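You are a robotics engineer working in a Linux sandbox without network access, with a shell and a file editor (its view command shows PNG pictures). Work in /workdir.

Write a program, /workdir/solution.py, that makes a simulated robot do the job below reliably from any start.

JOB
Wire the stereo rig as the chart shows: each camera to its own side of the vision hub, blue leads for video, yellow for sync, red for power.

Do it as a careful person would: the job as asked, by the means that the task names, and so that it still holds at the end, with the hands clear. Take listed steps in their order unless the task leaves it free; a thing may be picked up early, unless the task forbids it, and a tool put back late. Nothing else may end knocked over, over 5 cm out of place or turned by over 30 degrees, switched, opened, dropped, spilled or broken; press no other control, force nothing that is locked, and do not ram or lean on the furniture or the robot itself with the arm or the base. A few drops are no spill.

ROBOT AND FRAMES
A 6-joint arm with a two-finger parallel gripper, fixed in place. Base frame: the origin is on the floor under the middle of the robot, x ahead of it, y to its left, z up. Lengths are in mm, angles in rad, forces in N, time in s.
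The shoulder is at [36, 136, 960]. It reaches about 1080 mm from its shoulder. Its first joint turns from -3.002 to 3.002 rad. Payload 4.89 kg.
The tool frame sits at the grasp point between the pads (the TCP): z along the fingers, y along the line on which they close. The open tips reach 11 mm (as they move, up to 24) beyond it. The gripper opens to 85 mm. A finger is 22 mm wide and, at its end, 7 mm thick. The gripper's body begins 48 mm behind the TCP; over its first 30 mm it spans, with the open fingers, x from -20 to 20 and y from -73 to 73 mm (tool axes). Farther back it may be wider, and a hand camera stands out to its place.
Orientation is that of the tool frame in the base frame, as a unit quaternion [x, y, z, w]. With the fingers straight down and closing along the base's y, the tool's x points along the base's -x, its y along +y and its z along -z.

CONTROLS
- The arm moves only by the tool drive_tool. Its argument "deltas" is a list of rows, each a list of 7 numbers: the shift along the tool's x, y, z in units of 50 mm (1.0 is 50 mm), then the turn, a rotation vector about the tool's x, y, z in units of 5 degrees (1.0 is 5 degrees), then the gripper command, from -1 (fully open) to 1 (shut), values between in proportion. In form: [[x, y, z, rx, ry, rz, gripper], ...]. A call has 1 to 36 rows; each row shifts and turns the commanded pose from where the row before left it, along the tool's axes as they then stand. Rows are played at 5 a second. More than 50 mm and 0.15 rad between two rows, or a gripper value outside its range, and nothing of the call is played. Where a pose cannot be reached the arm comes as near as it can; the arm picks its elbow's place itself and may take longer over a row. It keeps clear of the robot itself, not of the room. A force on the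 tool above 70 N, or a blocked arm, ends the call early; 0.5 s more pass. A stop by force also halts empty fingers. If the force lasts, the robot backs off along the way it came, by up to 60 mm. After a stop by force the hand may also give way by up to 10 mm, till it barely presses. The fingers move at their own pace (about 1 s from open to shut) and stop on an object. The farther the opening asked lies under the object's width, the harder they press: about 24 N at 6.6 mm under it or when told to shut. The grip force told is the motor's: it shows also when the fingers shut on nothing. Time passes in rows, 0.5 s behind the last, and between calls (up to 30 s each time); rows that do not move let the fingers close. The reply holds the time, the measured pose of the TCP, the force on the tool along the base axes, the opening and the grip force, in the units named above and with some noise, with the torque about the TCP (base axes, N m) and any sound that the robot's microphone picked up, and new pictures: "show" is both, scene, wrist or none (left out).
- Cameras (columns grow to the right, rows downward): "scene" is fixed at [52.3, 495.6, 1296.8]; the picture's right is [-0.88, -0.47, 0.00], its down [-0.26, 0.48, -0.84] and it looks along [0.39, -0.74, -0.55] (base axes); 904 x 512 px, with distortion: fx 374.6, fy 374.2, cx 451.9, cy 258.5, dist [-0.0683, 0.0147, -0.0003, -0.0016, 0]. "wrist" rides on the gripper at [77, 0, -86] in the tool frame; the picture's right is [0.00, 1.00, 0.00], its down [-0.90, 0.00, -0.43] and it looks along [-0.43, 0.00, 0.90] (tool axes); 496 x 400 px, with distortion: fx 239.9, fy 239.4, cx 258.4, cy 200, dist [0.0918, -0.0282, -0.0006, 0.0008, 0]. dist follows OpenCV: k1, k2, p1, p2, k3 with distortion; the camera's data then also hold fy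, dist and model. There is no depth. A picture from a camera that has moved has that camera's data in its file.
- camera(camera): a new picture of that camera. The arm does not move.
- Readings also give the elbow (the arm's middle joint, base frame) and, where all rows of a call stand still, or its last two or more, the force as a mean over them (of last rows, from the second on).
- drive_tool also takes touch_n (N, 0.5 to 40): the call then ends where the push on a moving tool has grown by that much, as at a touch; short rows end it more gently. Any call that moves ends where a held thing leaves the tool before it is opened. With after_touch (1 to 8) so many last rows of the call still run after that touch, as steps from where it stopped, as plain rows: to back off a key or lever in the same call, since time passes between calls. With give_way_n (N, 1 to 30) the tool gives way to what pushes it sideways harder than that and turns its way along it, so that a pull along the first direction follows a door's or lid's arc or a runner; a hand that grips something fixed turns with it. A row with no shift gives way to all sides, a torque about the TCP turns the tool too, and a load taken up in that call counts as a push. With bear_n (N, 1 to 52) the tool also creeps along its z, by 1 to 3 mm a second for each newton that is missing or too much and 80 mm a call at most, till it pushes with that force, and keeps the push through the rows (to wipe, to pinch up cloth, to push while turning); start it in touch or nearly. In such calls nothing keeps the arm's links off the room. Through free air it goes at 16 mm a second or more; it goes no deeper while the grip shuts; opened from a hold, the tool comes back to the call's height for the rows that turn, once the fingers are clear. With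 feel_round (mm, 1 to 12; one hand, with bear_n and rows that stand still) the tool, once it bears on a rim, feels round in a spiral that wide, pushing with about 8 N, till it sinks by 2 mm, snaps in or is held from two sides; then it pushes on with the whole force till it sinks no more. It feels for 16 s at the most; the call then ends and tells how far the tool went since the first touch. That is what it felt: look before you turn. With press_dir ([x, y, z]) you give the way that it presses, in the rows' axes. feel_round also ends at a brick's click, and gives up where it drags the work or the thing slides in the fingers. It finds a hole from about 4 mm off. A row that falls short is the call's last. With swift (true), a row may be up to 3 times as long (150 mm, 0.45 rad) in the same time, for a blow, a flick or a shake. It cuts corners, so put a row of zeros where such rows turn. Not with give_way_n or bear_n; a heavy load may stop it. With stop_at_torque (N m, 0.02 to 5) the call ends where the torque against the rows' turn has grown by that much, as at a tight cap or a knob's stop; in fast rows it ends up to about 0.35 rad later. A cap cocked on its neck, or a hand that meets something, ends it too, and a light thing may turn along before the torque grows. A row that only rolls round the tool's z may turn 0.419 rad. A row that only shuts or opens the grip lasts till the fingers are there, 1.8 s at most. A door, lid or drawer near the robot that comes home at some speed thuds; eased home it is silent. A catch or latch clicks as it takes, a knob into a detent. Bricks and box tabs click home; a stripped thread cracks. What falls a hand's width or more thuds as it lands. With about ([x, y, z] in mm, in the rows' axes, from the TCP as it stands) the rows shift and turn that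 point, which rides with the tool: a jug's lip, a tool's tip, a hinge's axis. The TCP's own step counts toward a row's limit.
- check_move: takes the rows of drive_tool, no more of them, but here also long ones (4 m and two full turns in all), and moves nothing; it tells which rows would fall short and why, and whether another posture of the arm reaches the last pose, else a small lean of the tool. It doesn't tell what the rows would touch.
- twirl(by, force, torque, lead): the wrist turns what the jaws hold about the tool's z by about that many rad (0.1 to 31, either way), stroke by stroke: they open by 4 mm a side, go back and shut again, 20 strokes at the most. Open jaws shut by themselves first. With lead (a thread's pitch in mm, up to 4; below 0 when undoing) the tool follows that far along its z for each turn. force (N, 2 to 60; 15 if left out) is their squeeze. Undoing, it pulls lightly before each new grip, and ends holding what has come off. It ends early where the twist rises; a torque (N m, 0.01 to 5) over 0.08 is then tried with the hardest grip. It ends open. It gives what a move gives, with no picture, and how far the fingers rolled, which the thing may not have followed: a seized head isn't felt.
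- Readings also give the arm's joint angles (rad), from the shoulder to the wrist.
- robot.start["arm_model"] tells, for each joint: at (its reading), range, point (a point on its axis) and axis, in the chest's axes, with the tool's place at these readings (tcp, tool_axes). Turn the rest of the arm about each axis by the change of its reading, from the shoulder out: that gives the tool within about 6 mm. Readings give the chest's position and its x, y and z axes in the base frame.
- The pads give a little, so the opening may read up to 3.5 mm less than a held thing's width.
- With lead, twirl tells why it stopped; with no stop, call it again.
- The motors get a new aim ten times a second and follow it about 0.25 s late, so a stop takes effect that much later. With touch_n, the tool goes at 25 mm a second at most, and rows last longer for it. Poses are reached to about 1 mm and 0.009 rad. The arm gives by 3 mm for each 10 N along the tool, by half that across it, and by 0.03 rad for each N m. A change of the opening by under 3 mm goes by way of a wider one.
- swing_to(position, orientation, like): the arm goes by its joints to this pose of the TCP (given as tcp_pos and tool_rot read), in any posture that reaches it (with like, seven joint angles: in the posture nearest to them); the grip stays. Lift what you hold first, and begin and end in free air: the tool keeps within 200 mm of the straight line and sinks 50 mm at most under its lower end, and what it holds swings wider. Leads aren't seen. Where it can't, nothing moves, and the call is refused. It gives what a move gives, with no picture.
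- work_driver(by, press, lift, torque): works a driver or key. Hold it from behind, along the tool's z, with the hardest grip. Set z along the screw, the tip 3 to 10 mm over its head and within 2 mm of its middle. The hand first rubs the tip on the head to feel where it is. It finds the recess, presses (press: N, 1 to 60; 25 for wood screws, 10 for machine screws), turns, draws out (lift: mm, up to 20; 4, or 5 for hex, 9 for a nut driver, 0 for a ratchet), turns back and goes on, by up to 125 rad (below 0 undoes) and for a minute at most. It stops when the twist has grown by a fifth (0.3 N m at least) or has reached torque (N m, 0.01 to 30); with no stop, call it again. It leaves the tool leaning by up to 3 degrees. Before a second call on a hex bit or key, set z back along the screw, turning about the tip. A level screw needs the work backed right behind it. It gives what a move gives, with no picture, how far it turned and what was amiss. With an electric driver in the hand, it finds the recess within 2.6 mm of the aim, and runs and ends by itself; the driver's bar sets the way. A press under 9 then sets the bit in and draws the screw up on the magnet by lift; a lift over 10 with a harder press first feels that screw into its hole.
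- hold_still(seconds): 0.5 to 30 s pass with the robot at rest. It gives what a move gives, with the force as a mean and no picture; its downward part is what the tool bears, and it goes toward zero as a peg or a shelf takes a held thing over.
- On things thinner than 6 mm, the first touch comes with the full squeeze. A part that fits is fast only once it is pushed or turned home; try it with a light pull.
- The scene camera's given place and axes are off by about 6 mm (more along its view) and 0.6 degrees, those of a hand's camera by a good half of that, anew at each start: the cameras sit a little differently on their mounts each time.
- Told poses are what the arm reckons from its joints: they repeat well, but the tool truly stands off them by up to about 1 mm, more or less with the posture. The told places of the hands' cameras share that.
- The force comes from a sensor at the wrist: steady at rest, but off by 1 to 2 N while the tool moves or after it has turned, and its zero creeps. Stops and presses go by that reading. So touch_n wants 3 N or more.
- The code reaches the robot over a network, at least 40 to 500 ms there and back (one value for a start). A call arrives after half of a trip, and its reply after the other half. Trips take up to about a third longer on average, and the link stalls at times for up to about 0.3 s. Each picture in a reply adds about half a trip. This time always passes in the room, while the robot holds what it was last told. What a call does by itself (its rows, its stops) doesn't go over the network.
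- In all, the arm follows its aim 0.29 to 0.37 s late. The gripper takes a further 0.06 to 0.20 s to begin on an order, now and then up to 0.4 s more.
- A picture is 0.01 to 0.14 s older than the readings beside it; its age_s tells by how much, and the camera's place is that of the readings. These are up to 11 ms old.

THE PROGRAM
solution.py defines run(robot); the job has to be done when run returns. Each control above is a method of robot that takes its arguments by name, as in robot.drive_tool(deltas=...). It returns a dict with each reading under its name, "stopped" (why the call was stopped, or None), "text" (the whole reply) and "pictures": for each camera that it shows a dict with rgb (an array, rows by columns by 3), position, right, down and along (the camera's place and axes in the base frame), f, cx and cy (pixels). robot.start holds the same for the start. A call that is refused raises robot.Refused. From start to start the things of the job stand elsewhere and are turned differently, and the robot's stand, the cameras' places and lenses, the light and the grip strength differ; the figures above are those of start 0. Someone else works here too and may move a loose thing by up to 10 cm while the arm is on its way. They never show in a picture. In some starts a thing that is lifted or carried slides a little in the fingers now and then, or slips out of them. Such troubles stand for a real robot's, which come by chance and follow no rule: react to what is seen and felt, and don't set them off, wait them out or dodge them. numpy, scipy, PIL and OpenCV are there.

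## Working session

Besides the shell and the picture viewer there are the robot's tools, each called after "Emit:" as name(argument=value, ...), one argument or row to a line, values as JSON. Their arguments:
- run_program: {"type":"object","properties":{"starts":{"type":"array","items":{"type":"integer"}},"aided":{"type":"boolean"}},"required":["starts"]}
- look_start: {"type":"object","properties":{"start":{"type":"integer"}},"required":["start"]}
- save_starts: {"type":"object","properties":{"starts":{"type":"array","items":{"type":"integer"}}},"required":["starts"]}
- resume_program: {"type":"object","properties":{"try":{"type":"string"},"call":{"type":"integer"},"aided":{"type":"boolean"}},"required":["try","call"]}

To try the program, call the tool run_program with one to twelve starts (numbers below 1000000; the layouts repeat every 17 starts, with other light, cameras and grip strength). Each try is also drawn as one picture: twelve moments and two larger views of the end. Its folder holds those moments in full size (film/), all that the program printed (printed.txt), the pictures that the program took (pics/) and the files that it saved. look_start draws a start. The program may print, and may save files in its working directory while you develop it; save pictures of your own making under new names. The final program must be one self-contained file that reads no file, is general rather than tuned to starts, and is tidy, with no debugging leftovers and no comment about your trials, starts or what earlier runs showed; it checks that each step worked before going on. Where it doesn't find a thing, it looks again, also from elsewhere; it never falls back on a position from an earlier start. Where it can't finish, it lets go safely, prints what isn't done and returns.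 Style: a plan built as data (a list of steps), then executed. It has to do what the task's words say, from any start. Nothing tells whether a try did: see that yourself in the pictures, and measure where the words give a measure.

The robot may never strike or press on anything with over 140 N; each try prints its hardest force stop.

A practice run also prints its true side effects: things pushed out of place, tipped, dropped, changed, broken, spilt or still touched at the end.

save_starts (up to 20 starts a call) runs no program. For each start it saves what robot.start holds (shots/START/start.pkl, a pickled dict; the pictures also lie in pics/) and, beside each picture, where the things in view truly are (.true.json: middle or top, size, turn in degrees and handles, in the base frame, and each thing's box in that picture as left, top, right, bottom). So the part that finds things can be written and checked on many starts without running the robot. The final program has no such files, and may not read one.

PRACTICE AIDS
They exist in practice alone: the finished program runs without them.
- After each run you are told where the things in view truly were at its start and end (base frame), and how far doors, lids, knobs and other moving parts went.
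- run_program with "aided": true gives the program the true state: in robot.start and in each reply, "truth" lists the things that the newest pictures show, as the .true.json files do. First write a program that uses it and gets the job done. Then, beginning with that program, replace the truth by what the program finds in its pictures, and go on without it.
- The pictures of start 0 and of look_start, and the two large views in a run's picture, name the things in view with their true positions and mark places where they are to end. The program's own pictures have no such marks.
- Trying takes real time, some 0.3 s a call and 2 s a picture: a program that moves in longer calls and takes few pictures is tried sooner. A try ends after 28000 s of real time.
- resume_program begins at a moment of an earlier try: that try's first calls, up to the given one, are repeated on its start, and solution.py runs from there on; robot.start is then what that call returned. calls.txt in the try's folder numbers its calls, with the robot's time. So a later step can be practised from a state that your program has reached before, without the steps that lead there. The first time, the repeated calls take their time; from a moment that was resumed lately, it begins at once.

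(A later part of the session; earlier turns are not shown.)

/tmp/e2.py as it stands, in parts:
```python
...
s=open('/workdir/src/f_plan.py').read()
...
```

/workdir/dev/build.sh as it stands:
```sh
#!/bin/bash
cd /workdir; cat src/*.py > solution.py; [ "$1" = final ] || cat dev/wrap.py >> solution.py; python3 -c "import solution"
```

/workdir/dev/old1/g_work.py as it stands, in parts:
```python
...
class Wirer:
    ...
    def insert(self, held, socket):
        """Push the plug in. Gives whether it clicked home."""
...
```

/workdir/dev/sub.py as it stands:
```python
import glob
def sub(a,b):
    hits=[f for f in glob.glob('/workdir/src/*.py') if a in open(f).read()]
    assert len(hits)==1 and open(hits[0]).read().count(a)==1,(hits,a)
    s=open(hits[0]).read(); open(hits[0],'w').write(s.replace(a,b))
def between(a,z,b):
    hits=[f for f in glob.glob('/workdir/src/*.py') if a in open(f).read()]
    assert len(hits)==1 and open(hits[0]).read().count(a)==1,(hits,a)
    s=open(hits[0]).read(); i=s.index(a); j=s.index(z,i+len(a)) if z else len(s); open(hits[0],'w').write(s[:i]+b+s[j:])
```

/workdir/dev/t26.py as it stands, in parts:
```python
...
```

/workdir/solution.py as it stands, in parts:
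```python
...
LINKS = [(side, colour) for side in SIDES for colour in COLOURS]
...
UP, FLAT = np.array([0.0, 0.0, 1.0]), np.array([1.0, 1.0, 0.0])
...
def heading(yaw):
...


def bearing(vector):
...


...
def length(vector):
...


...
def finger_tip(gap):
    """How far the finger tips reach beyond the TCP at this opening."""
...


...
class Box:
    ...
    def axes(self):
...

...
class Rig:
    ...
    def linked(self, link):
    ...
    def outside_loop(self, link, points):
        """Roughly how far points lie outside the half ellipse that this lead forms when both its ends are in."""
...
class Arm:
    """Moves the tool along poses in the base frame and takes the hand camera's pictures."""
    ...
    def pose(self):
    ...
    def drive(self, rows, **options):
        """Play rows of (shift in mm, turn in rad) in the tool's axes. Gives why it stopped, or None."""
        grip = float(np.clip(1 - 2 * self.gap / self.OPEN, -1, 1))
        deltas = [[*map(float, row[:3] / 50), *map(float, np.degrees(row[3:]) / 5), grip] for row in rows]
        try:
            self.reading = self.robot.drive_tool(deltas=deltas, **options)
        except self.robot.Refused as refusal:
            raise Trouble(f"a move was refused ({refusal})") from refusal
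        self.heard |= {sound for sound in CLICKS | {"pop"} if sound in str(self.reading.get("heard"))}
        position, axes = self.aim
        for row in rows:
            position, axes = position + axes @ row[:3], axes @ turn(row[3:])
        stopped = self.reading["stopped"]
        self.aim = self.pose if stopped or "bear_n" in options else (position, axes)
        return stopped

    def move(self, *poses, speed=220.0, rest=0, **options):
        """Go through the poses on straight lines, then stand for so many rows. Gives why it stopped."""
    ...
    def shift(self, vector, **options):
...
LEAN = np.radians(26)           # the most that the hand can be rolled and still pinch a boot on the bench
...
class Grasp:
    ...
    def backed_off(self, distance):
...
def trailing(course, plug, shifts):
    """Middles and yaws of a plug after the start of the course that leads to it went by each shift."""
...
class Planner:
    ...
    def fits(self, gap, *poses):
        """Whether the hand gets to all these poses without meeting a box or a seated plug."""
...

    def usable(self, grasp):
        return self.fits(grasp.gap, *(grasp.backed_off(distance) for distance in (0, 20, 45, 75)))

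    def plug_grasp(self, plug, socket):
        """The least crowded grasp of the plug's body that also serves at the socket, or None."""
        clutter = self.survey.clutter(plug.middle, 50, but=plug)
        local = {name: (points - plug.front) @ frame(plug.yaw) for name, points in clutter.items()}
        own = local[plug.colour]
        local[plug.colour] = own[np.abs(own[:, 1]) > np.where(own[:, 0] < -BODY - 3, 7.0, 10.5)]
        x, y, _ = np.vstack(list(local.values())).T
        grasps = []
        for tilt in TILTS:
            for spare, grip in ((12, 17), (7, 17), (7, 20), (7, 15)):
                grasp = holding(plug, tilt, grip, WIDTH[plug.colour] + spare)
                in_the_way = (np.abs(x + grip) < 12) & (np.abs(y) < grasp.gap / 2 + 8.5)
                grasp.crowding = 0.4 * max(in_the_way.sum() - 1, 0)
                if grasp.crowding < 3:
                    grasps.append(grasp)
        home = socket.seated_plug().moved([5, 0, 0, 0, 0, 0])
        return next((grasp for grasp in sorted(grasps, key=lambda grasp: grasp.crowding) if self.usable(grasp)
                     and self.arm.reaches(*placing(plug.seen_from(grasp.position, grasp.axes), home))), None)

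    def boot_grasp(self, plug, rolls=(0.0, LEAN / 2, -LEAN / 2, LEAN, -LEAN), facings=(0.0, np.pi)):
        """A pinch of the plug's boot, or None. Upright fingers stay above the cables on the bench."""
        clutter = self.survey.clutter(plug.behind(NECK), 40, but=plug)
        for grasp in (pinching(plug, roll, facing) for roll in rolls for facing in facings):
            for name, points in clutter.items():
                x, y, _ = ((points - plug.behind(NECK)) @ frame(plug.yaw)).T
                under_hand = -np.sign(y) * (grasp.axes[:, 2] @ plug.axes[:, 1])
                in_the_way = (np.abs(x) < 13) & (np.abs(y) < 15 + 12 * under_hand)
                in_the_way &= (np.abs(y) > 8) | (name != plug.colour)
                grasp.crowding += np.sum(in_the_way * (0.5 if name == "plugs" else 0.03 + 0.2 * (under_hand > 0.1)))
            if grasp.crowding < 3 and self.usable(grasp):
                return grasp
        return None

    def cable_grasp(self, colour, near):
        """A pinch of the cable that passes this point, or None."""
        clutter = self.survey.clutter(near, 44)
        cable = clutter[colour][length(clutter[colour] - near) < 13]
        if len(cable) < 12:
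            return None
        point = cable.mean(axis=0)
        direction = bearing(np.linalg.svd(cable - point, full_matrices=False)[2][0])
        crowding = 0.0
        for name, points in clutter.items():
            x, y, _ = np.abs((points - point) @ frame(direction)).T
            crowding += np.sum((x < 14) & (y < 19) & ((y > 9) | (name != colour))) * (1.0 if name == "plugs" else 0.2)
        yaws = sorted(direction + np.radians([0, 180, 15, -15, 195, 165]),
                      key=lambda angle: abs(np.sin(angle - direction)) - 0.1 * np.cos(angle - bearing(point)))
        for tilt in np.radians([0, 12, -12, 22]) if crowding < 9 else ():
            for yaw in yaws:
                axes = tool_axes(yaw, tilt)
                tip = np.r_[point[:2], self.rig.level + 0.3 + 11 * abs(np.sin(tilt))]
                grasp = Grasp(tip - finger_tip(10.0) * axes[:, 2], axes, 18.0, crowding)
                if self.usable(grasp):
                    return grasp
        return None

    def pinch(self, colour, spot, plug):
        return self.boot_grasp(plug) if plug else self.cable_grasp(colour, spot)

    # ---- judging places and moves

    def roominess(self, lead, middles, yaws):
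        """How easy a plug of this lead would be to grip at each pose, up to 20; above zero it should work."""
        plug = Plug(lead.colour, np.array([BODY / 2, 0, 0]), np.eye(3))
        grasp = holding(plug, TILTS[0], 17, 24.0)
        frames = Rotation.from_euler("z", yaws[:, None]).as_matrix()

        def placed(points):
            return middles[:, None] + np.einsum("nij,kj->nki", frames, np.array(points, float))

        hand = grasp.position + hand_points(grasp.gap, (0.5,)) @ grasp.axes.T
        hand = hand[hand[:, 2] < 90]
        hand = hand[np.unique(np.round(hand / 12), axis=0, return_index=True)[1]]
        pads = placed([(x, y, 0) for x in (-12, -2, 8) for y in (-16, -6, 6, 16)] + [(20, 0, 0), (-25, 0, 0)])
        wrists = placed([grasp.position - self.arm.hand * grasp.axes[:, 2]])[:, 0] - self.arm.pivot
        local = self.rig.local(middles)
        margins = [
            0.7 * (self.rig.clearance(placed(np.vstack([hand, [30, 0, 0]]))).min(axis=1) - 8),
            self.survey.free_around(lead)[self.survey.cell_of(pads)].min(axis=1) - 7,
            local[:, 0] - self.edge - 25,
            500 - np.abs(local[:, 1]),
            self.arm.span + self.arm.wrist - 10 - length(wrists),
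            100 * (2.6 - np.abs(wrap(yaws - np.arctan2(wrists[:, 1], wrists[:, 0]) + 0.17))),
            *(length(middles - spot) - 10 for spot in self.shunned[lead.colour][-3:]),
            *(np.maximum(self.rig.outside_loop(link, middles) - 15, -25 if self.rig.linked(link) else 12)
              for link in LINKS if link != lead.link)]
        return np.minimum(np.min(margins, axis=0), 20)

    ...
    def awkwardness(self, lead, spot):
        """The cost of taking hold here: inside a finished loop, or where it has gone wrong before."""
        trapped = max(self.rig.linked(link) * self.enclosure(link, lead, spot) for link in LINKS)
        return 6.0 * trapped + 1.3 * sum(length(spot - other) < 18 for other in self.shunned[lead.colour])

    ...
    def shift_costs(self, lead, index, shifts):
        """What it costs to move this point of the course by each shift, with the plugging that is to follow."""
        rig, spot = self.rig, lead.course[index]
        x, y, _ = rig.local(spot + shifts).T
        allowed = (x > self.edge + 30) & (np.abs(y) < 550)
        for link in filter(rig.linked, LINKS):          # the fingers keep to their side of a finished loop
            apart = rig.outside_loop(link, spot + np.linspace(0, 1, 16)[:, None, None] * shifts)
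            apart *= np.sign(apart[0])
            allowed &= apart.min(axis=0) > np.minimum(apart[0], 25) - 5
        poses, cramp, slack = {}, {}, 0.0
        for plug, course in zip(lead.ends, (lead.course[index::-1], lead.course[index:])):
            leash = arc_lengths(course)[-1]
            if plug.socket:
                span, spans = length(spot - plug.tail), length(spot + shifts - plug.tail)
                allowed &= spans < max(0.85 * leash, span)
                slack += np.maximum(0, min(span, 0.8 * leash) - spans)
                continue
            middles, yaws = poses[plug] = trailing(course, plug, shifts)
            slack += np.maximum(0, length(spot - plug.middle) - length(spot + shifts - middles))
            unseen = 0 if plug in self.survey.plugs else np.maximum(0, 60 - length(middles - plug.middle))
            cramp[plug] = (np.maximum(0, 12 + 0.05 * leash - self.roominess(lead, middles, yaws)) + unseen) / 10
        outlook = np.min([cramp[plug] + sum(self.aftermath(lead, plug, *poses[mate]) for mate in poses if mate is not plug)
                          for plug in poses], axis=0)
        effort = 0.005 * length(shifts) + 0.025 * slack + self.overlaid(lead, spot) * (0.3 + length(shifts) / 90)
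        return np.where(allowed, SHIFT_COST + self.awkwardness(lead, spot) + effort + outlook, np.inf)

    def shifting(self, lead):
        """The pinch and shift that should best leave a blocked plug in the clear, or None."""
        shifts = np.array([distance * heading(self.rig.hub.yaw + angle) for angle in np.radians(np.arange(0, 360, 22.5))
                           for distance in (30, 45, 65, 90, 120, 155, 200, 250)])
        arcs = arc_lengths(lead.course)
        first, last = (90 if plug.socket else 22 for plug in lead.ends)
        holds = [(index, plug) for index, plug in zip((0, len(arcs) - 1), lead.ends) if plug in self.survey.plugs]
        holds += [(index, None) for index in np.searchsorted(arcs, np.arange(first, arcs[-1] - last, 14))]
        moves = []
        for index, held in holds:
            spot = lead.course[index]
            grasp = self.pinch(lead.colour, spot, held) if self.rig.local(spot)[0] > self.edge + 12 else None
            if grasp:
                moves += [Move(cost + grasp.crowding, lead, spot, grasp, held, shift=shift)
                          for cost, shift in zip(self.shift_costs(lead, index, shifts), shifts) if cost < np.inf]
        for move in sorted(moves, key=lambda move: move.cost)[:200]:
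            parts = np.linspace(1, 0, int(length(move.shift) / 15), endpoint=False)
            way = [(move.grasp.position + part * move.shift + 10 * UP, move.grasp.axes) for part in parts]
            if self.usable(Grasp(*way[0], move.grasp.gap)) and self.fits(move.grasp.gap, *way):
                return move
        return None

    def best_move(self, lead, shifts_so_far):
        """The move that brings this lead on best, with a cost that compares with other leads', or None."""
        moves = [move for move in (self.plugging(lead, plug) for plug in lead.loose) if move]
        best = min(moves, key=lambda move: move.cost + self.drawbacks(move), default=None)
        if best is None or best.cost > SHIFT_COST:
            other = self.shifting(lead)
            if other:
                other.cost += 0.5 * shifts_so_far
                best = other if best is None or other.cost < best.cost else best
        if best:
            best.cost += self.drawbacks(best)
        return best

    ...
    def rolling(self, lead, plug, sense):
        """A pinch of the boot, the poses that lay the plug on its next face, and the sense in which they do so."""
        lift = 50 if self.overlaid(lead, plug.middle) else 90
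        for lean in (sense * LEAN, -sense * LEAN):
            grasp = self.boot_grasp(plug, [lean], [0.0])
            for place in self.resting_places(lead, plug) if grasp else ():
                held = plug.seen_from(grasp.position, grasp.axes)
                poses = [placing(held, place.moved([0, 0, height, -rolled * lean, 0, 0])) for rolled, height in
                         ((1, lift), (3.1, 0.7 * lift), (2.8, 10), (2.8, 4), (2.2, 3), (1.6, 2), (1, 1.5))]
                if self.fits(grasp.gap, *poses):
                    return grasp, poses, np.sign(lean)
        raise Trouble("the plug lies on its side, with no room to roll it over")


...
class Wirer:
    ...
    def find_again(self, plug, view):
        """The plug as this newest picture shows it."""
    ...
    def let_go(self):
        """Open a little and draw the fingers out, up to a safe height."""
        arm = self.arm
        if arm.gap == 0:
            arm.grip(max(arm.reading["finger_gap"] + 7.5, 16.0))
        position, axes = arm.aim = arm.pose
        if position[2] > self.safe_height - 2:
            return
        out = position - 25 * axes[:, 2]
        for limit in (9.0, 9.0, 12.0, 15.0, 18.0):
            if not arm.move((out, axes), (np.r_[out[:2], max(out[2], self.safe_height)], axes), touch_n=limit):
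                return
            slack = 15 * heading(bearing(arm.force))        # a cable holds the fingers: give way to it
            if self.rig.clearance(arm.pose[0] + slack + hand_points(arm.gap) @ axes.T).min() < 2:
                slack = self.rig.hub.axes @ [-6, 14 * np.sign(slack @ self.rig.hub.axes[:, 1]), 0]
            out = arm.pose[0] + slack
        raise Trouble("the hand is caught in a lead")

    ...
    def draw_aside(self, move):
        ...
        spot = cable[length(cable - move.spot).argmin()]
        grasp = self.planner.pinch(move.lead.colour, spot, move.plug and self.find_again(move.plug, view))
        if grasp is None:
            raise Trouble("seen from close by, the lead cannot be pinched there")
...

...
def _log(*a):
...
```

View /workdir/dev/o.png

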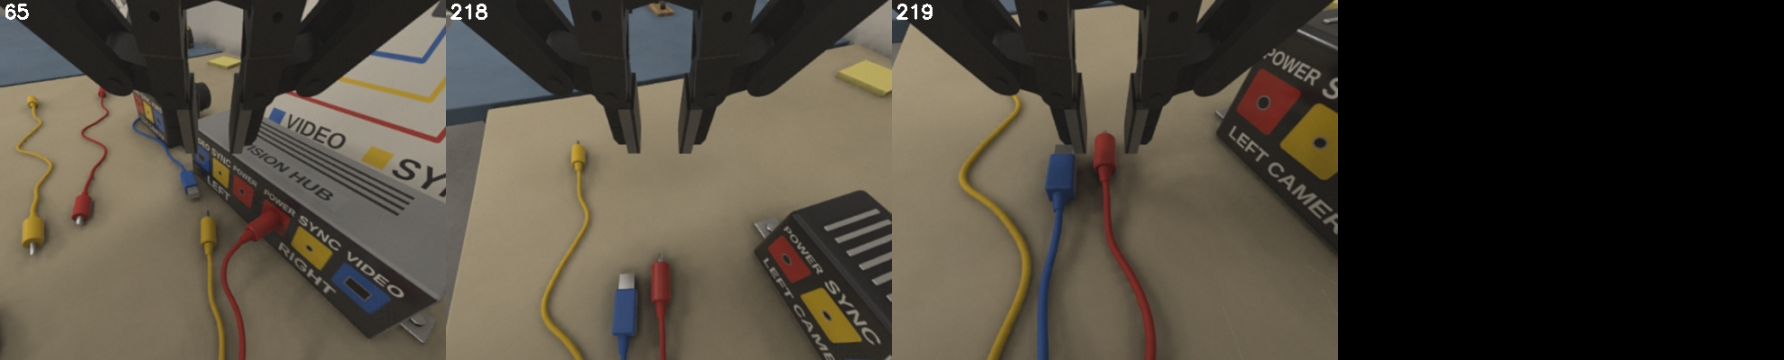

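```bash
cd /workdir; cat > /tmp/e3.py <<'E'
import sys; sys.path.insert(0,'/workdir/dev')
from sub import *
sub('''        stopped = self.reading["stopped"]
''','''        fell_short = "out of reach" in self.reading["text"] or length(self.pose[0] - position) > 15
        stopped = self.reading["stopped"] or ("out of reach" if fell_short else None)
''')
between('    def usable(self','    def plug_grasp','''    def usable(self, grasp, shift=np.zeros(3)):
        """Whether the hand can come down to the grasp, make this shift and leave again."""
        way = [grasp.backed_off(distance) for distance in (0, 20, 45, 75)]
        if shift.any():
            way += [(position + shift, axes) for position, axes in way]
            way += [(grasp.position + part * shift + 10 * UP, grasp.axes)
                    for part in np.linspace(0, 1, int(length(shift) / 15) + 2)[1:-1]]
        return self.fits(grasp.gap, *way)

''')
sub('''        x, y, _ = np.vstack(list(local.values())).T
''','''        local["plugs"] = local["plugs"] * [1, 0.88, 1]          # they stand higher and get a wider berth
        x, y, _ = np.vstack(list(local.values())).T
''')
sub('''    def boot_grasp(self, plug, rolls=(0.0, LEAN / 2, -LEAN / 2, LEAN, -LEAN), facings=(0.0, np.pi)):
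        """A pinch of the plug's boot, or None. Upright''','''    def boot_grasps(self, plug, rolls=(0.0, LEAN / 2, -LEAN / 2, LEAN, -LEAN), facings=(0.0, np.pi)):
        """Pinches of the plug's boot, best first. Upright''')
sub('''            if grasp.crowding < 3 and self.usable(grasp):
                return grasp
        return None
''','''            if grasp.crowding < 3:
                yield grasp
''')
sub('''    def cable_grasp(self, colour, near):
        """A pinch of the cable that passes this point, or None."""''','''    def cable_grasps(self, colour, near):
        """Pinches of the cable that passes this point, best first."""''')
sub('''        if len(cable) < 12:
            return None
''','''        if len(cable) < 12:
            return
''')
between('''                grasp = Grasp(tip - finger_tip(10.0)''','''    # ---- judging''','''                yield Grasp(tip - finger_tip(10.0) * axes[:, 2], axes, 18.0, crowding)

    def pinch(self, colour, spot, plug, shift=np.zeros(3)):
        """The best usable pinch of this plug's boot or, with no plug, of the cable at this spot; or None."""
        grasps = self.boot_grasps(plug) if plug else self.cable_grasps(colour, spot)
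        return next((grasp for grasp in grasps if self.usable(grasp, shift)), None)

''')
between('''        for move in sorted(moves, key=lambda move: move.cost)[:200]:''','''    def best_move''','''        moves.sort(key=lambda move: move.cost)
        return next((move for move in moves[:200] if self.usable(move.grasp, move.shift)), None)

''')
sub('grasp = self.boot_grasp(plug, [lean], [0.0])','grasp = next(filter(self.usable, self.boot_grasps(plug, [lean], [0.0])), None)')
sub('''            middles, yaws = poses[plug] = trailing(course, plug, shifts)
''','''            middles, yaws = poses[plug] = trailing(course, plug, shifts)
            if leash < 110 and plug in self.survey.plugs:       # so short a cable pushes the plug along
                allowed &= self.margin(plug.middle + shifts) > min(self.margin(plug.middle), 20) - 1
''')
sub('''        x, y, _ = rig.local(spot + shifts).T
        allowed = (x > self.edge + 30) & (np.abs(y) < 550)
''','''        allowed = self.margin(spot + shifts) > 30
''')
sub('''    def roominess(self''','''    def margin(self, points):
        """How far points lie inside the part of the bench that is worked on."""
        local = self.rig.local(points)
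        return np.minimum(local[..., 0] - self.edge, 570 - np.abs(local[..., 1]))

    def roominess(self''')
sub('''            local[:, 0] - self.edge - 25,
            500 - np.abs(local[:, 1]),
''','''            self.margin(middles) - 25,
''')
sub('''        local = self.rig.local(middles)
        margins''','''        margins''')
sub('''        grasp = self.planner.pinch(move.lead.colour, spot, move.plug and self.find_again(move.plug, view))
''','''        grasp = self.planner.pinch(move.lead.colour, spot, move.plug and self.find_again(move.plug, view), move.shift)
''')
sub('''            slack = 15 * heading(bearing(arm.force))        # a cable holds the fingers: give way to it
''','''            # give way to the cable that holds the fingers, or else towards the robot
            slack = 15 * heading(bearing(arm.force + 2 * heading(bearing(arm.pivot - position))))
''')
sub('''        return 6.0 * trapped + 1.3 *''','''        beside = any(self.rig.linked(link) and abs(self.rig.outside_loop(link, spot)) < 28 for link in LINKS)
        return 6.0 * trapped + 0.8 * beside + 2.0 *''')
E
python3 /tmp/e3.py; cat > dev/fault.py <<'E'

# ---- development: let the held thing fall at some carries, to try the recovery
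_N=[0]; _drive=Arm.drive; _RNG=np.random.default_rng(1)
def _dr(s,rows,**o):
    if s.gap==0 and len(rows)>6 and not o:
        _N[0]+=1
        if _N[0]%3==2:
            k=int(_RNG.integers(2,len(rows))); _drive(s,rows[:k]); s.gap=30; _drive(s,[np.zeros(6)]); s.gap=0; _drive(s,[np.zeros(6)]); _log('  INJECT',k,len(rows))
            return 'the held thing left the tool'
    return _drive(s,rows,**o)
Arm.drive=_dr
E
dev/build.sh; cat dev/fault.py >> solution.py; python3 dev/t26.py 018_start26:14,65,218,253 018_start22:168
```

```text
018_start26 14 4.2
   PLUG 1.2 r[-60,-103,8]@93 -> hub's right red gap 22 mate r[-43,-439,8]@-87
   PLUG 1.8 y[-12,-343,8]@-84 -> right camera's yellow gap 27 mate y[-45,-7,8]@96
   SHIFT 3.5 left cable at [ 57. 360.] by [-46.  46.] lean 12 b[78,418,8]@72 b[-17,94,8]@-106
   SHIFT 3.7 left boot at [-120.  152.] by [-34. -83.] lean 0 r[-130,127,8]@-110 r[-14,443,8]@70
018_start26 65 3.7
   SHIFT -1.6 right cable at [-71. -20.] by [-83. -34.] lean 22 y[-41,21,8]@55 y[-14,-235,41]@-0
   PLUG 2.6 b[-213,47,8]@96 -> hub's right blue gap 28 mate b[-176,-288,8]@-83
   SHIFT 3.4 left cable at [ 53. 348.] by [-200.    0.] lean 12 b[78,418,8]@72 b[-17,94,8]@-105
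   SHIFT 3.7 left boot at [-120.  152.] by [-34. -83.] lean 0 r[-131,127,8]@-110 r[-14,443,8]@70
018_start26 218 2.3
   PLUG 1.3 r[-88,292,8]@71 -> left camera's red gap 22 mate r[-13,20,41]@0
   SHIFT 7.0 left cable at [-168.  194.] by [-25. -60.] lean 0 y[-134,458,8]@84 y[-171,124,8]@-91
   PLUG 10.3 b[-119,281,8]@72 -> left camera's blue gap 23 mate b[-13,90,41]@0
018_start26 253 1.8
   SHIFT 7.5 left boot at [-170.  150.] by [-34. -83.] lean 0 y[-134,457,8]@83 y[-171,124,8]@-91
   PLUG 10.3 b[-120,282,8]@72 -> left camera's blue gap 28 mate b[-13,90,41]@0
018_start22 168 1.7
   SHIFT 4.7 left cable at [-34. 314.] by [-177.  177.] lean 12 b[-14,374,8]@78 b[-100,70,8]@-71
   PLUG 10.3 r[-194,274,8]@103 -> left camera's red gap 27 mate r[-13,20,41]@0
```

Emit:
run_program(
  starts=[30,31,32,33,35,37],
  aided=true,
)

```text
start 30: the program ran to its end; ended at 1323 s after 497 calls; force stops 0; side effects: none; picture: runs/019_start30/film.png
truly, at the start (base frame, mm): yellow sync lead middle [613.0, 176.0, 743.0]; yellow sync plug middle [612.0, 5.0, 747.0], turned 180.0 degrees; yellow sync plug middle [614.0, 346.0, 747.0], turned 0.0 degrees; red power lead middle [679.0, 246.0, 743.0]; red power plug middle [676.0, 78.0, 747.0], turned 179.0 degrees; red power plug middle [681.0, 415.0, 747.0], turned -1.0 degrees; blue video lead middle [727.0, 135.0, 743.0]; blue video plug middle [750.0, -33.0, 747.0], turned -172.0 degrees; blue video plug middle [704.0, 304.0, 747.0], turned 8.0 degrees; blue video lead middle [719.0, -293.0, 744.0]; blue video plug middle [761.0, -129.0, 747.0], turned -14.0 degrees; blue video plug middle [676.0, -458.0, 747.0], turned 166.0 degrees; yellow sync lead middle [666.0, -203.0, 743.0]; yellow sync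 plug middle [661.0, -33.0, 747.0], turned 2.0 degrees; yellow sync plug middle [670.0, -374.0, 747.0], turned -178.0 degrees; red power lead middle [735.0, -237.0, 743.0]
truly, at the end (base frame, mm): yellow sync lead middle [683.0, 93.0, 767.0]; yellow sync plug middle [768.0, 5.0, 780.0], turned -90.0 degrees; yellow sync plug middle [768.0, 185.0, 780.0], turned -89.0 degrees; red power lead middle [703.0, 94.0, 765.0]; red power plug middle [766.0, -30.0, 780.0], turned -91.0 degrees; red power plug middle [766.0, 220.0, 780.0], turned -90.0 degrees; blue video lead middle [673.0, 96.0, 759.0]; blue video plug middle [767.0, 40.0, 779.0], turned -90.0 degrees; blue video plug middle [767.0, 150.0, 780.0], turned -89.0 degrees; blue video lead middle [685.0, -213.0, 766.0]; blue video plug middle [767.0, -140.0, 779.0], turned 90.0 degrees; blue video plug middle [766.0, -250.0, 779.0], turned 91.0 degrees; yellow sync lead middle [662.0, -114.0, 763.0]; yellow sync plug middle [768.0, -105.0, 780.0], turned -90.0 degrees; yellow sync plug middle [713.0, -216.0, 750.0], turned -123.0 degrees; red power lead middle [703.0, -198.0, 764.0]
Setback (connect the right camera's red lead): the arm did not arrive (the held thing left the tool).
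Setback (connect the left camera's blue lead): the arm did not arrive (the held thing left the tool).
Setback (connect the right camera's yellow lead): the arm did not arrive (the held thing left the tool).
Setback (connect the right camera's blue lead): the arm did not arrive (the held thing left the tool).
Setback (connect the right camera's yellow lead): the arm did not arrive (the held thing left the tool).
Setback (connect the left camera's yellow lead): the arm did not arrive (the held thing left the tool).
Setback (connect the left camera's red lead): the arm did not arrive (the held thing left the tool).
Setback (connect the right camera's yellow lead): no lead was found that could be taken hold of.
Setback (connect the right camera's yellow lead): seen from close by, the lead cannot be pinched there.
Setback (connect the right camera's yellow lead): a finger came down on something.
Setback (connect the right camera's yellow lead): no lead was found that could be taken hold of.
Setback (connect the right camera's yellow lead): a finger came down on something.
Setback (connect the right camera's yellow lead): a finger came down on something.
Setback (connect the right camera's yellow lead): no lead was found that could be taken hold of.
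Setback (connect the right camera's yellow lead): a finger came down on something.
Setback (connect the right camera's yellow lead): no lead was found that could be taken hold of.
Setback (connect the right camera's yellow lead): a finger came down on something.
Setback (connect the right camera's yellow lead): no lead was found that could be taken hold of.
Setback (connect the right camera's yellow lead): a finger came down on something.
Setback (connect the right camera's yellow lead): a finger came down on something.
Not done: connect the right camera's yellow lead; check the plugs.

start 31: the program ran to its end; ended at 866 s after 352 calls; force stops 0; side effects: none; picture: runs/019_start31/film.png
truly, at the start (base frame, mm): yellow sync lead middle [536.0, 210.0, 743.0]; yellow sync plug middle [532.0, 39.0, 747.0], turned 179.0 degrees; yellow sync plug middle [539.0, 380.0, 747.0], turned -1.0 degrees; red power lead middle [685.0, 259.0, 743.0]; red power plug middle [685.0, 92.0, 747.0], turned 179.0 degrees; red power plug middle [683.0, 426.0, 747.0], turned -1.0 degrees; blue video lead middle [639.0, 155.0, 743.0]; blue video plug middle [621.0, -15.0, 747.0], turned 171.0 degrees; blue video plug middle [664.0, 324.0, 747.0], turned -14.0 degrees; blue video lead middle [548.0, -274.0, 743.0]; blue video plug middle [525.0, -105.0, 747.0], turned 8.0 degrees; blue video plug middle [571.0, -442.0, 747.0], turned -172.0 degrees; yellow sync lead middle [703.0, -184.0, 743.0]; yellow sync plug middle [716.0, -14.0, 747.0], turned -4.0 degrees; yellow sync plug middle [690.0, -354.0, 748.0], turned 175.0 degrees; red power lead middle [682.0, -292.0, 743.0]
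truly, at the end (base frame, mm): yellow sync lead middle [633.0, 98.0, 765.0]; yellow sync plug middle [718.0, 5.0, 780.0], turned -90.0 degrees; yellow sync plug middle [718.0, 185.0, 780.0], turned -90.0 degrees; red power lead middle [653.0, 94.0, 767.0]; red power plug middle [716.0, -30.0, 780.0], turned -90.0 degrees; red power plug middle [716.0, 220.0, 780.0], turned -89.0 degrees; blue video lead middle [622.0, 97.0, 764.0]; blue video plug middle [717.0, 40.0, 780.0], turned -90.0 degrees; blue video plug middle [718.0, 150.0, 780.0], turned -90.0 degrees; blue video lead middle [623.0, -189.0, 764.0]; blue video plug middle [718.0, -140.0, 780.0], turned -90.0 degrees; blue video plug middle [717.0, -250.0, 780.0], turned -90.0 degrees; yellow sync lead middle [655.0, -232.0, 766.0]; yellow sync plug middle [717.0, -106.0, 780.0], turned -89.0 degrees; yellow sync plug middle [718.0, -285.0, 780.0], turned -89.0 degrees; red power lead middle [657.0, -198.0, 762.0]
Setback (connect the right camera's yellow lead): the arm did not arrive (the held thing left the tool).
Setback (connect the right camera's blue lead): the arm did not arrive (the held thing left the tool).
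Setback (connect the right camera's red lead): the arm did not arrive (the held thing left the tool).
Setback (connect the right camera's red lead): the arm did not arrive (the held thing left the tool).
Setback (connect the left camera's blue lead): the arm did not arrive (the held thing left the tool).
Setback (connect the right camera's blue lead): the arm did not arrive (the held thing left the tool).
Setback (connect the right camera's yellow lead): seen from close by, the plug is not clear.
Setback (connect the right camera's blue lead): the arm did not arrive (the held thing left the tool).
Setback (connect the right camera's blue lead): the arm did not arrive (the held thing left the tool).
Setback (connect the right camera's blue lead): the plug did not click into the right camera's blue socket.
All six leads are plugged in.

start 32: the program ran to its end; ended at 924 s after 374 calls; force stops 0; side effects: none; picture: runs/019_start32/film.png
truly, at the start (base frame, mm): yellow sync lead middle [676.0, 312.0, 743.0]; yellow sync plug middle [678.0, 141.0, 747.0], turned -179.0 degrees; yellow sync plug middle [674.0, 482.0, 747.0], turned 1.0 degrees; red power lead middle [846.0, 397.0, 743.0]; red power plug middle [848.0, 229.0, 747.0], turned -179.0 degrees; red power plug middle [844.0, 565.0, 747.0], turned 1.0 degrees; blue video lead middle [775.0, 350.0, 743.0]; blue video plug middle [800.0, 182.0, 747.0], turned -171.0 degrees; blue video plug middle [749.0, 518.0, 747.0], turned 9.0 degrees; blue video lead middle [816.0, -97.0, 743.0]; blue video plug middle [839.0, 71.0, 747.0], turned -4.0 degrees; blue video plug middle [816.0, -268.0, 747.0], turned 176.0 degrees; yellow sync lead middle [807.0, -14.0, 746.0]; yellow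 sync plug middle [867.0, 144.0, 747.0], turned -16.0 degrees; yellow sync plug middle [769.0, -182.0, 747.0], turned 163.0 degrees; red power lead middle [856.0, -195.0, 743.0]
truly, at the end (base frame, mm): yellow sync lead middle [781.0, 244.0, 767.0]; yellow sync plug middle [867.0, 155.0, 780.0], turned -90.0 degrees; yellow sync plug middle [868.0, 335.0, 780.0], turned -90.0 degrees; red power lead middle [801.0, 241.0, 766.0]; red power plug middle [866.0, 120.0, 780.0], turned -90.0 degrees; red power plug middle [866.0, 370.0, 780.0], turned -89.0 degrees; blue video lead middle [773.0, 248.0, 762.0]; blue video plug middle [867.0, 190.0, 780.0], turned -90.0 degrees; blue video plug middle [867.0, 300.0, 780.0], turned -90.0 degrees; blue video lead middle [775.0, -34.0, 762.0]; blue video plug middle [867.0, 10.0, 780.0], turned -90.0 degrees; blue video plug middle [867.0, -100.0, 781.0], turned -91.0 degrees; yellow sync lead middle [782.0, -46.0, 769.0]; yellow sync plug middle [868.0, 45.0, 780.0], turned -90.0 degrees; yellow sync plug middle [868.0, -135.0, 780.0], turned -90.0 degrees; red power lead middle [797.0, -49.0, 766.0]
Setback (connect the right camera's red lead): the arm did not arrive (the held thing left the tool).
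Setback (connect the right camera's blue lead): the arm did not arrive (the held thing left the tool).
Setback (connect the right camera's red lead): the arm did not arrive (the held thing left the tool).
Setback (connect the right camera's blue lead): the arm did not arrive (the held thing left the tool).
Setback (connect the right camera's yellow lead): the arm did not arrive (the held thing left the tool).
Setback (connect the left camera's red lead): the arm did not arrive (the held thing left the tool).
Setback (connect the left camera's yellow lead): the arm did not arrive (the held thing left the tool).
Setback (connect the left camera's yellow lead): the arm did not arrive (the held thing left the tool).
Setback (connect the left camera's yellow lead): the arm did not arrive (the held thing left the tool).
All six leads are plugged in.

start 33: the program ran to its end; ended at 985 s after 385 calls; force stops 5, the hardest at 88 N; side effects: sr sync left lead a on the floor; sr sync left lead b on the floor; picture: runs/019_start33/film.png
truly, at the start (base frame, mm): yellow sync lead middle [688.0, 395.0, 743.0]; yellow sync plug middle [672.0, 225.0, 747.0], turned 175.0 degrees; yellow sync plug middle [704.0, 565.0, 747.0], turned -5.0 degrees; red power lead middle [855.0, 456.0, 743.0]; red power plug middle [866.0, 287.0, 747.0], turned 180.0 degrees; red power plug middle [867.0, 624.0, 747.0], turned 0.0 degrees; blue video lead middle [858.0, 282.0, 743.0]; blue video plug middle [850.0, 113.0, 747.0], turned 178.0 degrees; blue video plug middle [864.0, 452.0, 747.0], turned -2.0 degrees; blue video lead middle [692.0, -115.0, 744.0]; blue video plug middle [680.0, 50.0, 748.0], turned 1.0 degrees; blue video plug middle [681.0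, -290.0, 747.0], turned -180.0 degrees; yellow sync lead middle [755.0, -39.0, 743.0]; yellow sync plug middle [759.0, 131.0, 747.0], turned -1.0 degrees; yellow sync plug middle [751.0, -210.0, 747.0], turned 179.0 degrees; red power lead middle [703.0, 42.0, 743.0]
truly, at the end (base frame, mm): yellow sync lead middle [404.0, 403.0, 8.0]; yellow sync plug middle [536.0, 350.0, 8.0], turned -100.0 degrees; yellow sync plug middle [394.0, 535.0, 8.0], turned -4.0 degrees; red power lead middle [800.0, 298.0, 775.0]; red power plug middle [866.0, 171.0, 780.0], turned 89.0 degrees; red power plug middle [865.0, 420.0, 780.0], turned 91.0 degrees; blue video lead middle [773.0, 297.0, 761.0]; blue video plug middle [867.0, 241.0, 780.0], turned -90.0 degrees; blue video plug middle [867.0, 351.0, 780.0], turned -90.0 degrees; blue video lead middle [774.0, 7.0, 769.0]; blue video plug middle [867.0, 61.0, 780.0], turned -90.0 degrees; blue video plug middle [867.0, -50.0, 780.0], turned -90.0 degrees; yellow sync lead middle [783.0, 10.0, 765.0]; yellow sync plug middle [868.0, 95.0, 780.0], turned -90.0 degrees; yellow sync plug middle [868.0, -85.0, 780.0], turned -90.0 degrees; red power lead middle [801.0, 4.0, 775.0]
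nnect the right camera's yellow lead): the arm did not arrive (the held thing left the tool).
Setback (connect the left camera's red lead): the arm did not arrive (the held thing left the tool).
Setback (connect the left camera's yellow lead): the arm did not arrive (the held thing left the tool).
Setback (connect the right camera's blue lead): the arm did not arrive (the held thing left the tool).
Setback (connect the right camera's red lead): the arm did not arrive (the held thing left the tool).
Setback (connect the left camera's yellow lead): a finger came down on something.
Setback (connect the left camera's yellow lead): a finger came down on something.
Setback (connect the left camera's yellow lead): a finger came down on something.
Setback (connect the left camera's yellow lead): a finger came down on something.
Setback (connect the left camera's yellow lead): seen from close by, the lead cannot be pinched there.
Setback (connect the left camera's yellow lead): the arm did not arrive (stopped in row 5: the force on the tool passed its limit at 82 N (the readings are from after the stop); the commanded pose is now the measured one).
Setback (connect the left camera's yellow lead): the arm did not arrive (stopped in row 4: the force on the tool passed its limit at 88 N (the readings are from after the stop); the commanded pose is now the measured one).
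Setback (connect the left camera's yellow lead): the arm did not arrive (stopped in row 3: the force on the tool passed its limit at 87 N (the readings are from after the stop); the commanded pose is now the measured one).
Setback (connect the left camera's yellow lead): the arm did not arrive (stopped in row 3: the force on the tool passed its limit at 85 N (the readings are from after the stop); the commanded pose is now the measured one).
Setback (connect the left camera's yellow lead): the arm did not arrive (stopped in row 3: the force on the tool passed its limit at 73 N (the readings are from after the stop); the commanded pose is now the measured one).
Setback (connect the left camera's yellow lead): no lead was found that could be taken hold of.
Setback (connect the left camera's yellow lead): no lead was found that could be taken hold of.
Setback (connect the left camera's yellow lead): no lead was found that could be taken hold of.
Setback (connect the left camera's yellow lead): no lead was found that could be taken hold of.
Not done: connect the left camera's yellow lead; check the plugs.

start 35: the program ran to its end; ended at 1862 s after 757 calls; force stops 0; side effects: none; picture: runs/019_start35/film.png
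truly, at the start (base frame, mm): yellow sync lead middle [634.0, 236.0, 743.0]; yellow sync plug middle [616.0, 66.0, 747.0], turned 174.0 degrees; yellow sync plug middle [652.0, 405.0, 747.0], turned -6.0 degrees; red power lead middle [689.0, 308.0, 743.0]; red power plug middle [699.0, 140.0, 747.0], turned -177.0 degrees; red power plug middle [679.0, 476.0, 747.0], turned 3.0 degrees; blue video lead middle [781.0, 216.0, 743.0]; blue video plug middle [774.0, 46.0, 747.0], turned 174.0 degrees; blue video plug middle [810.0, 384.0, 747.0], turned -6.0 degrees; blue video lead middle [630.0, -177.0, 743.0]; blue video plug middle [612.0, -8.0, 747.0], turned 6.0 degrees; blue video plug middle [647.0, -346.0, 747.0], turned -174.0 degrees; yellow sync lead middle [694.0, -149.0, 743.0]; yellow sync plug middle [695.0, 21.0, 747.0], turned 0.0 degrees; yellow sync plug middle [693.0, -320.0, 747.0], turned 180.0 degrees; red power lead middle [790.0, -47.0, 743.0]
truly, at the end (base frame, mm): yellow sync lead middle [731.0, 197.0, 771.0]; yellow sync plug middle [818.0, 105.0, 780.0], turned -90.0 degrees; yellow sync plug middle [818.0, 285.0, 780.0], turned -90.0 degrees; red power lead middle [752.0, 194.0, 771.0]; red power plug middle [816.0, 70.0, 780.0], turned -90.0 degrees; red power plug middle [816.0, 320.0, 780.0], turned -90.0 degrees; blue video lead middle [723.0, 192.0, 760.0]; blue video plug middle [817.0, 140.0, 779.0], turned -90.0 degrees; blue video plug middle [817.0, 250.0, 780.0], turned -90.0 degrees; blue video lead middle [726.0, -82.0, 763.0]; blue video plug middle [817.0, -40.0, 780.0], turned -90.0 degrees; blue video plug middle [817.0, -150.0, 780.0], turned -90.0 degrees; yellow sync lead middle [733.0, -91.0, 764.0]; yellow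 sync plug middle [818.0, -5.0, 780.0], turned -90.0 degrees; yellow sync plug middle [818.0, -185.0, 780.0], turned -90.0 degrees; red power lead middle [740.0, -43.0, 758.0]
Setback (connect the left camera's blue lead): the arm did not arrive (the held thing left the tool).
Setback (connect the right camera's yellow lead): the arm did not arrive (the held thing left the tool).
Setback (connect the right camera's blue lead): the arm did not arrive (the held thing left the tool).
Setback (connect the right camera's red lead): the arm did not arrive (the held thing left the tool).
Setback (connect the left camera's red lead): the arm did not arrive (the held thing left the tool).
Setback (connect the left camera's yellow lead): the arm did not arrive (the held thing left the tool).
Not done: connect the right camera's red lead; check the plugs.

start 37: the program ran to its end; ended at 986 s after 395 calls; force stops 0; side effects: none; picture: runs/019_start37/film.png
truly, at the start (base frame, mm): yellow sync lead middle [678.0, 306.0, 743.0]; yellow sync plug middle [687.0, 136.0, 747.0], turned -177.0 degrees; yellow sync plug middle [669.0, 477.0, 747.0], turned 3.0 degrees; red power lead middle [751.0, 359.0, 743.0]; red power plug middle [745.0, 191.0, 747.0], turned 178.0 degrees; red power plug middle [756.0, 528.0, 747.0], turned -2.0 degrees; blue video lead middle [855.0, 372.0, 743.0]; blue video plug middle [865.0, 203.0, 747.0], turned -176.0 degrees; blue video plug middle [843.0, 542.0, 747.0], turned 4.0 degrees; blue video lead middle [685.0, -106.0, 743.0]; blue video plug middle [680.0, 64.0, 747.0], turned 1.0 degrees; blue video plug middle [689.0, -276.0, 747.0], turned -178.0 degrees; yellow sync lead middle [784.0, -200.0,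 743.0]; yellow sync plug middle [770.0, -30.0, 747.0], turned 5.0 degrees; yellow sync plug middle [799.0, -370.0, 747.0], turned -175.0 degrees; red power lead middle [855.0, -195.0, 743.0]
truly, at the end (base frame, mm): yellow sync lead middle [783.0, 249.0, 769.0]; yellow sync plug middle [868.0, 155.0, 780.0], turned -90.0 degrees; yellow sync plug middle [867.0, 335.0, 780.0], turned -90.0 degrees; red power lead middle [802.0, 244.0, 767.0]; red power plug middle [866.0, 120.0, 780.0], turned -91.0 degrees; red power plug middle [866.0, 370.0, 780.0], turned -89.0 degrees; blue video lead middle [781.0, 256.0, 763.0]; blue video plug middle [867.0, 190.0, 780.0], turned -90.0 degrees; blue video plug middle [867.0, 300.0, 780.0], turned -90.0 degrees; blue video lead middle [774.0, -36.0, 766.0]; blue video plug middle [867.0, 10.0, 780.0], turned -90.0 degrees; blue video plug middle [867.0, -100.0, 780.0], turned -90.0 degrees; yellow sync lead middle [783.0, -41.0, 765.0]; yellow sync plug middle [868.0, 45.0, 780.0], turned -90.0 degrees; yellow sync plug middle [868.0, -135.0, 780.0], turned -90.0 degrees; red power lead middle [804.0, -45.0, 768.0]
Setback (connect the left camera's blue lead): the arm did not arrive (the held thing left the tool).
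Setback (connect the left camera's red lead): the arm did not arrive (the held thing left the tool).
Setback (connect the left camera's yellow lead): the arm did not arrive (the held thing left the tool).
Setback (connect the right camera's red lead): the arm did not arrive (the held thing left the tool).
Setback (connect the right camera's yellow lead): the arm did not arrive (the held thing left the tool).
Setback (connect the right camera's blue lead): the arm did not arrive (the held thing left the tool).
Setback (connect the left camera's yellow lead): the arm did not arrive (the held thing left the tool).
Setback (connect the left camera's yellow lead): the arm did not arrive (the held thing left the tool).
All six leads are plugged in.
```

```bash
cd /workdir && cat dev/build.sh && wc -l src/* && ls runs | tail -20
```

```text
#!/bin/bash
cd /workdir; cat src/*.py > solution.py; [ "$1" = final ] || cat dev/wrap.py >> solution.py; python3 -c "import solution"
   74 src/a_head.py
  162 src/b_shapes.py
  143 src/c_view.py
  349 src/d_map.py
  135 src/e_arm.py
  355 src/f_plan.py
  426 src/g_work.py
 1644 total
017_start20
017_start22
017_start23
017_start24
017_start9
018_start17
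018_start19
018_start21
018_start22
018_start25
018_start26
018_start27
018_start28
018_start29
019_start30
019_start31
019_start32
019_start33
019_start35
019_start37
```

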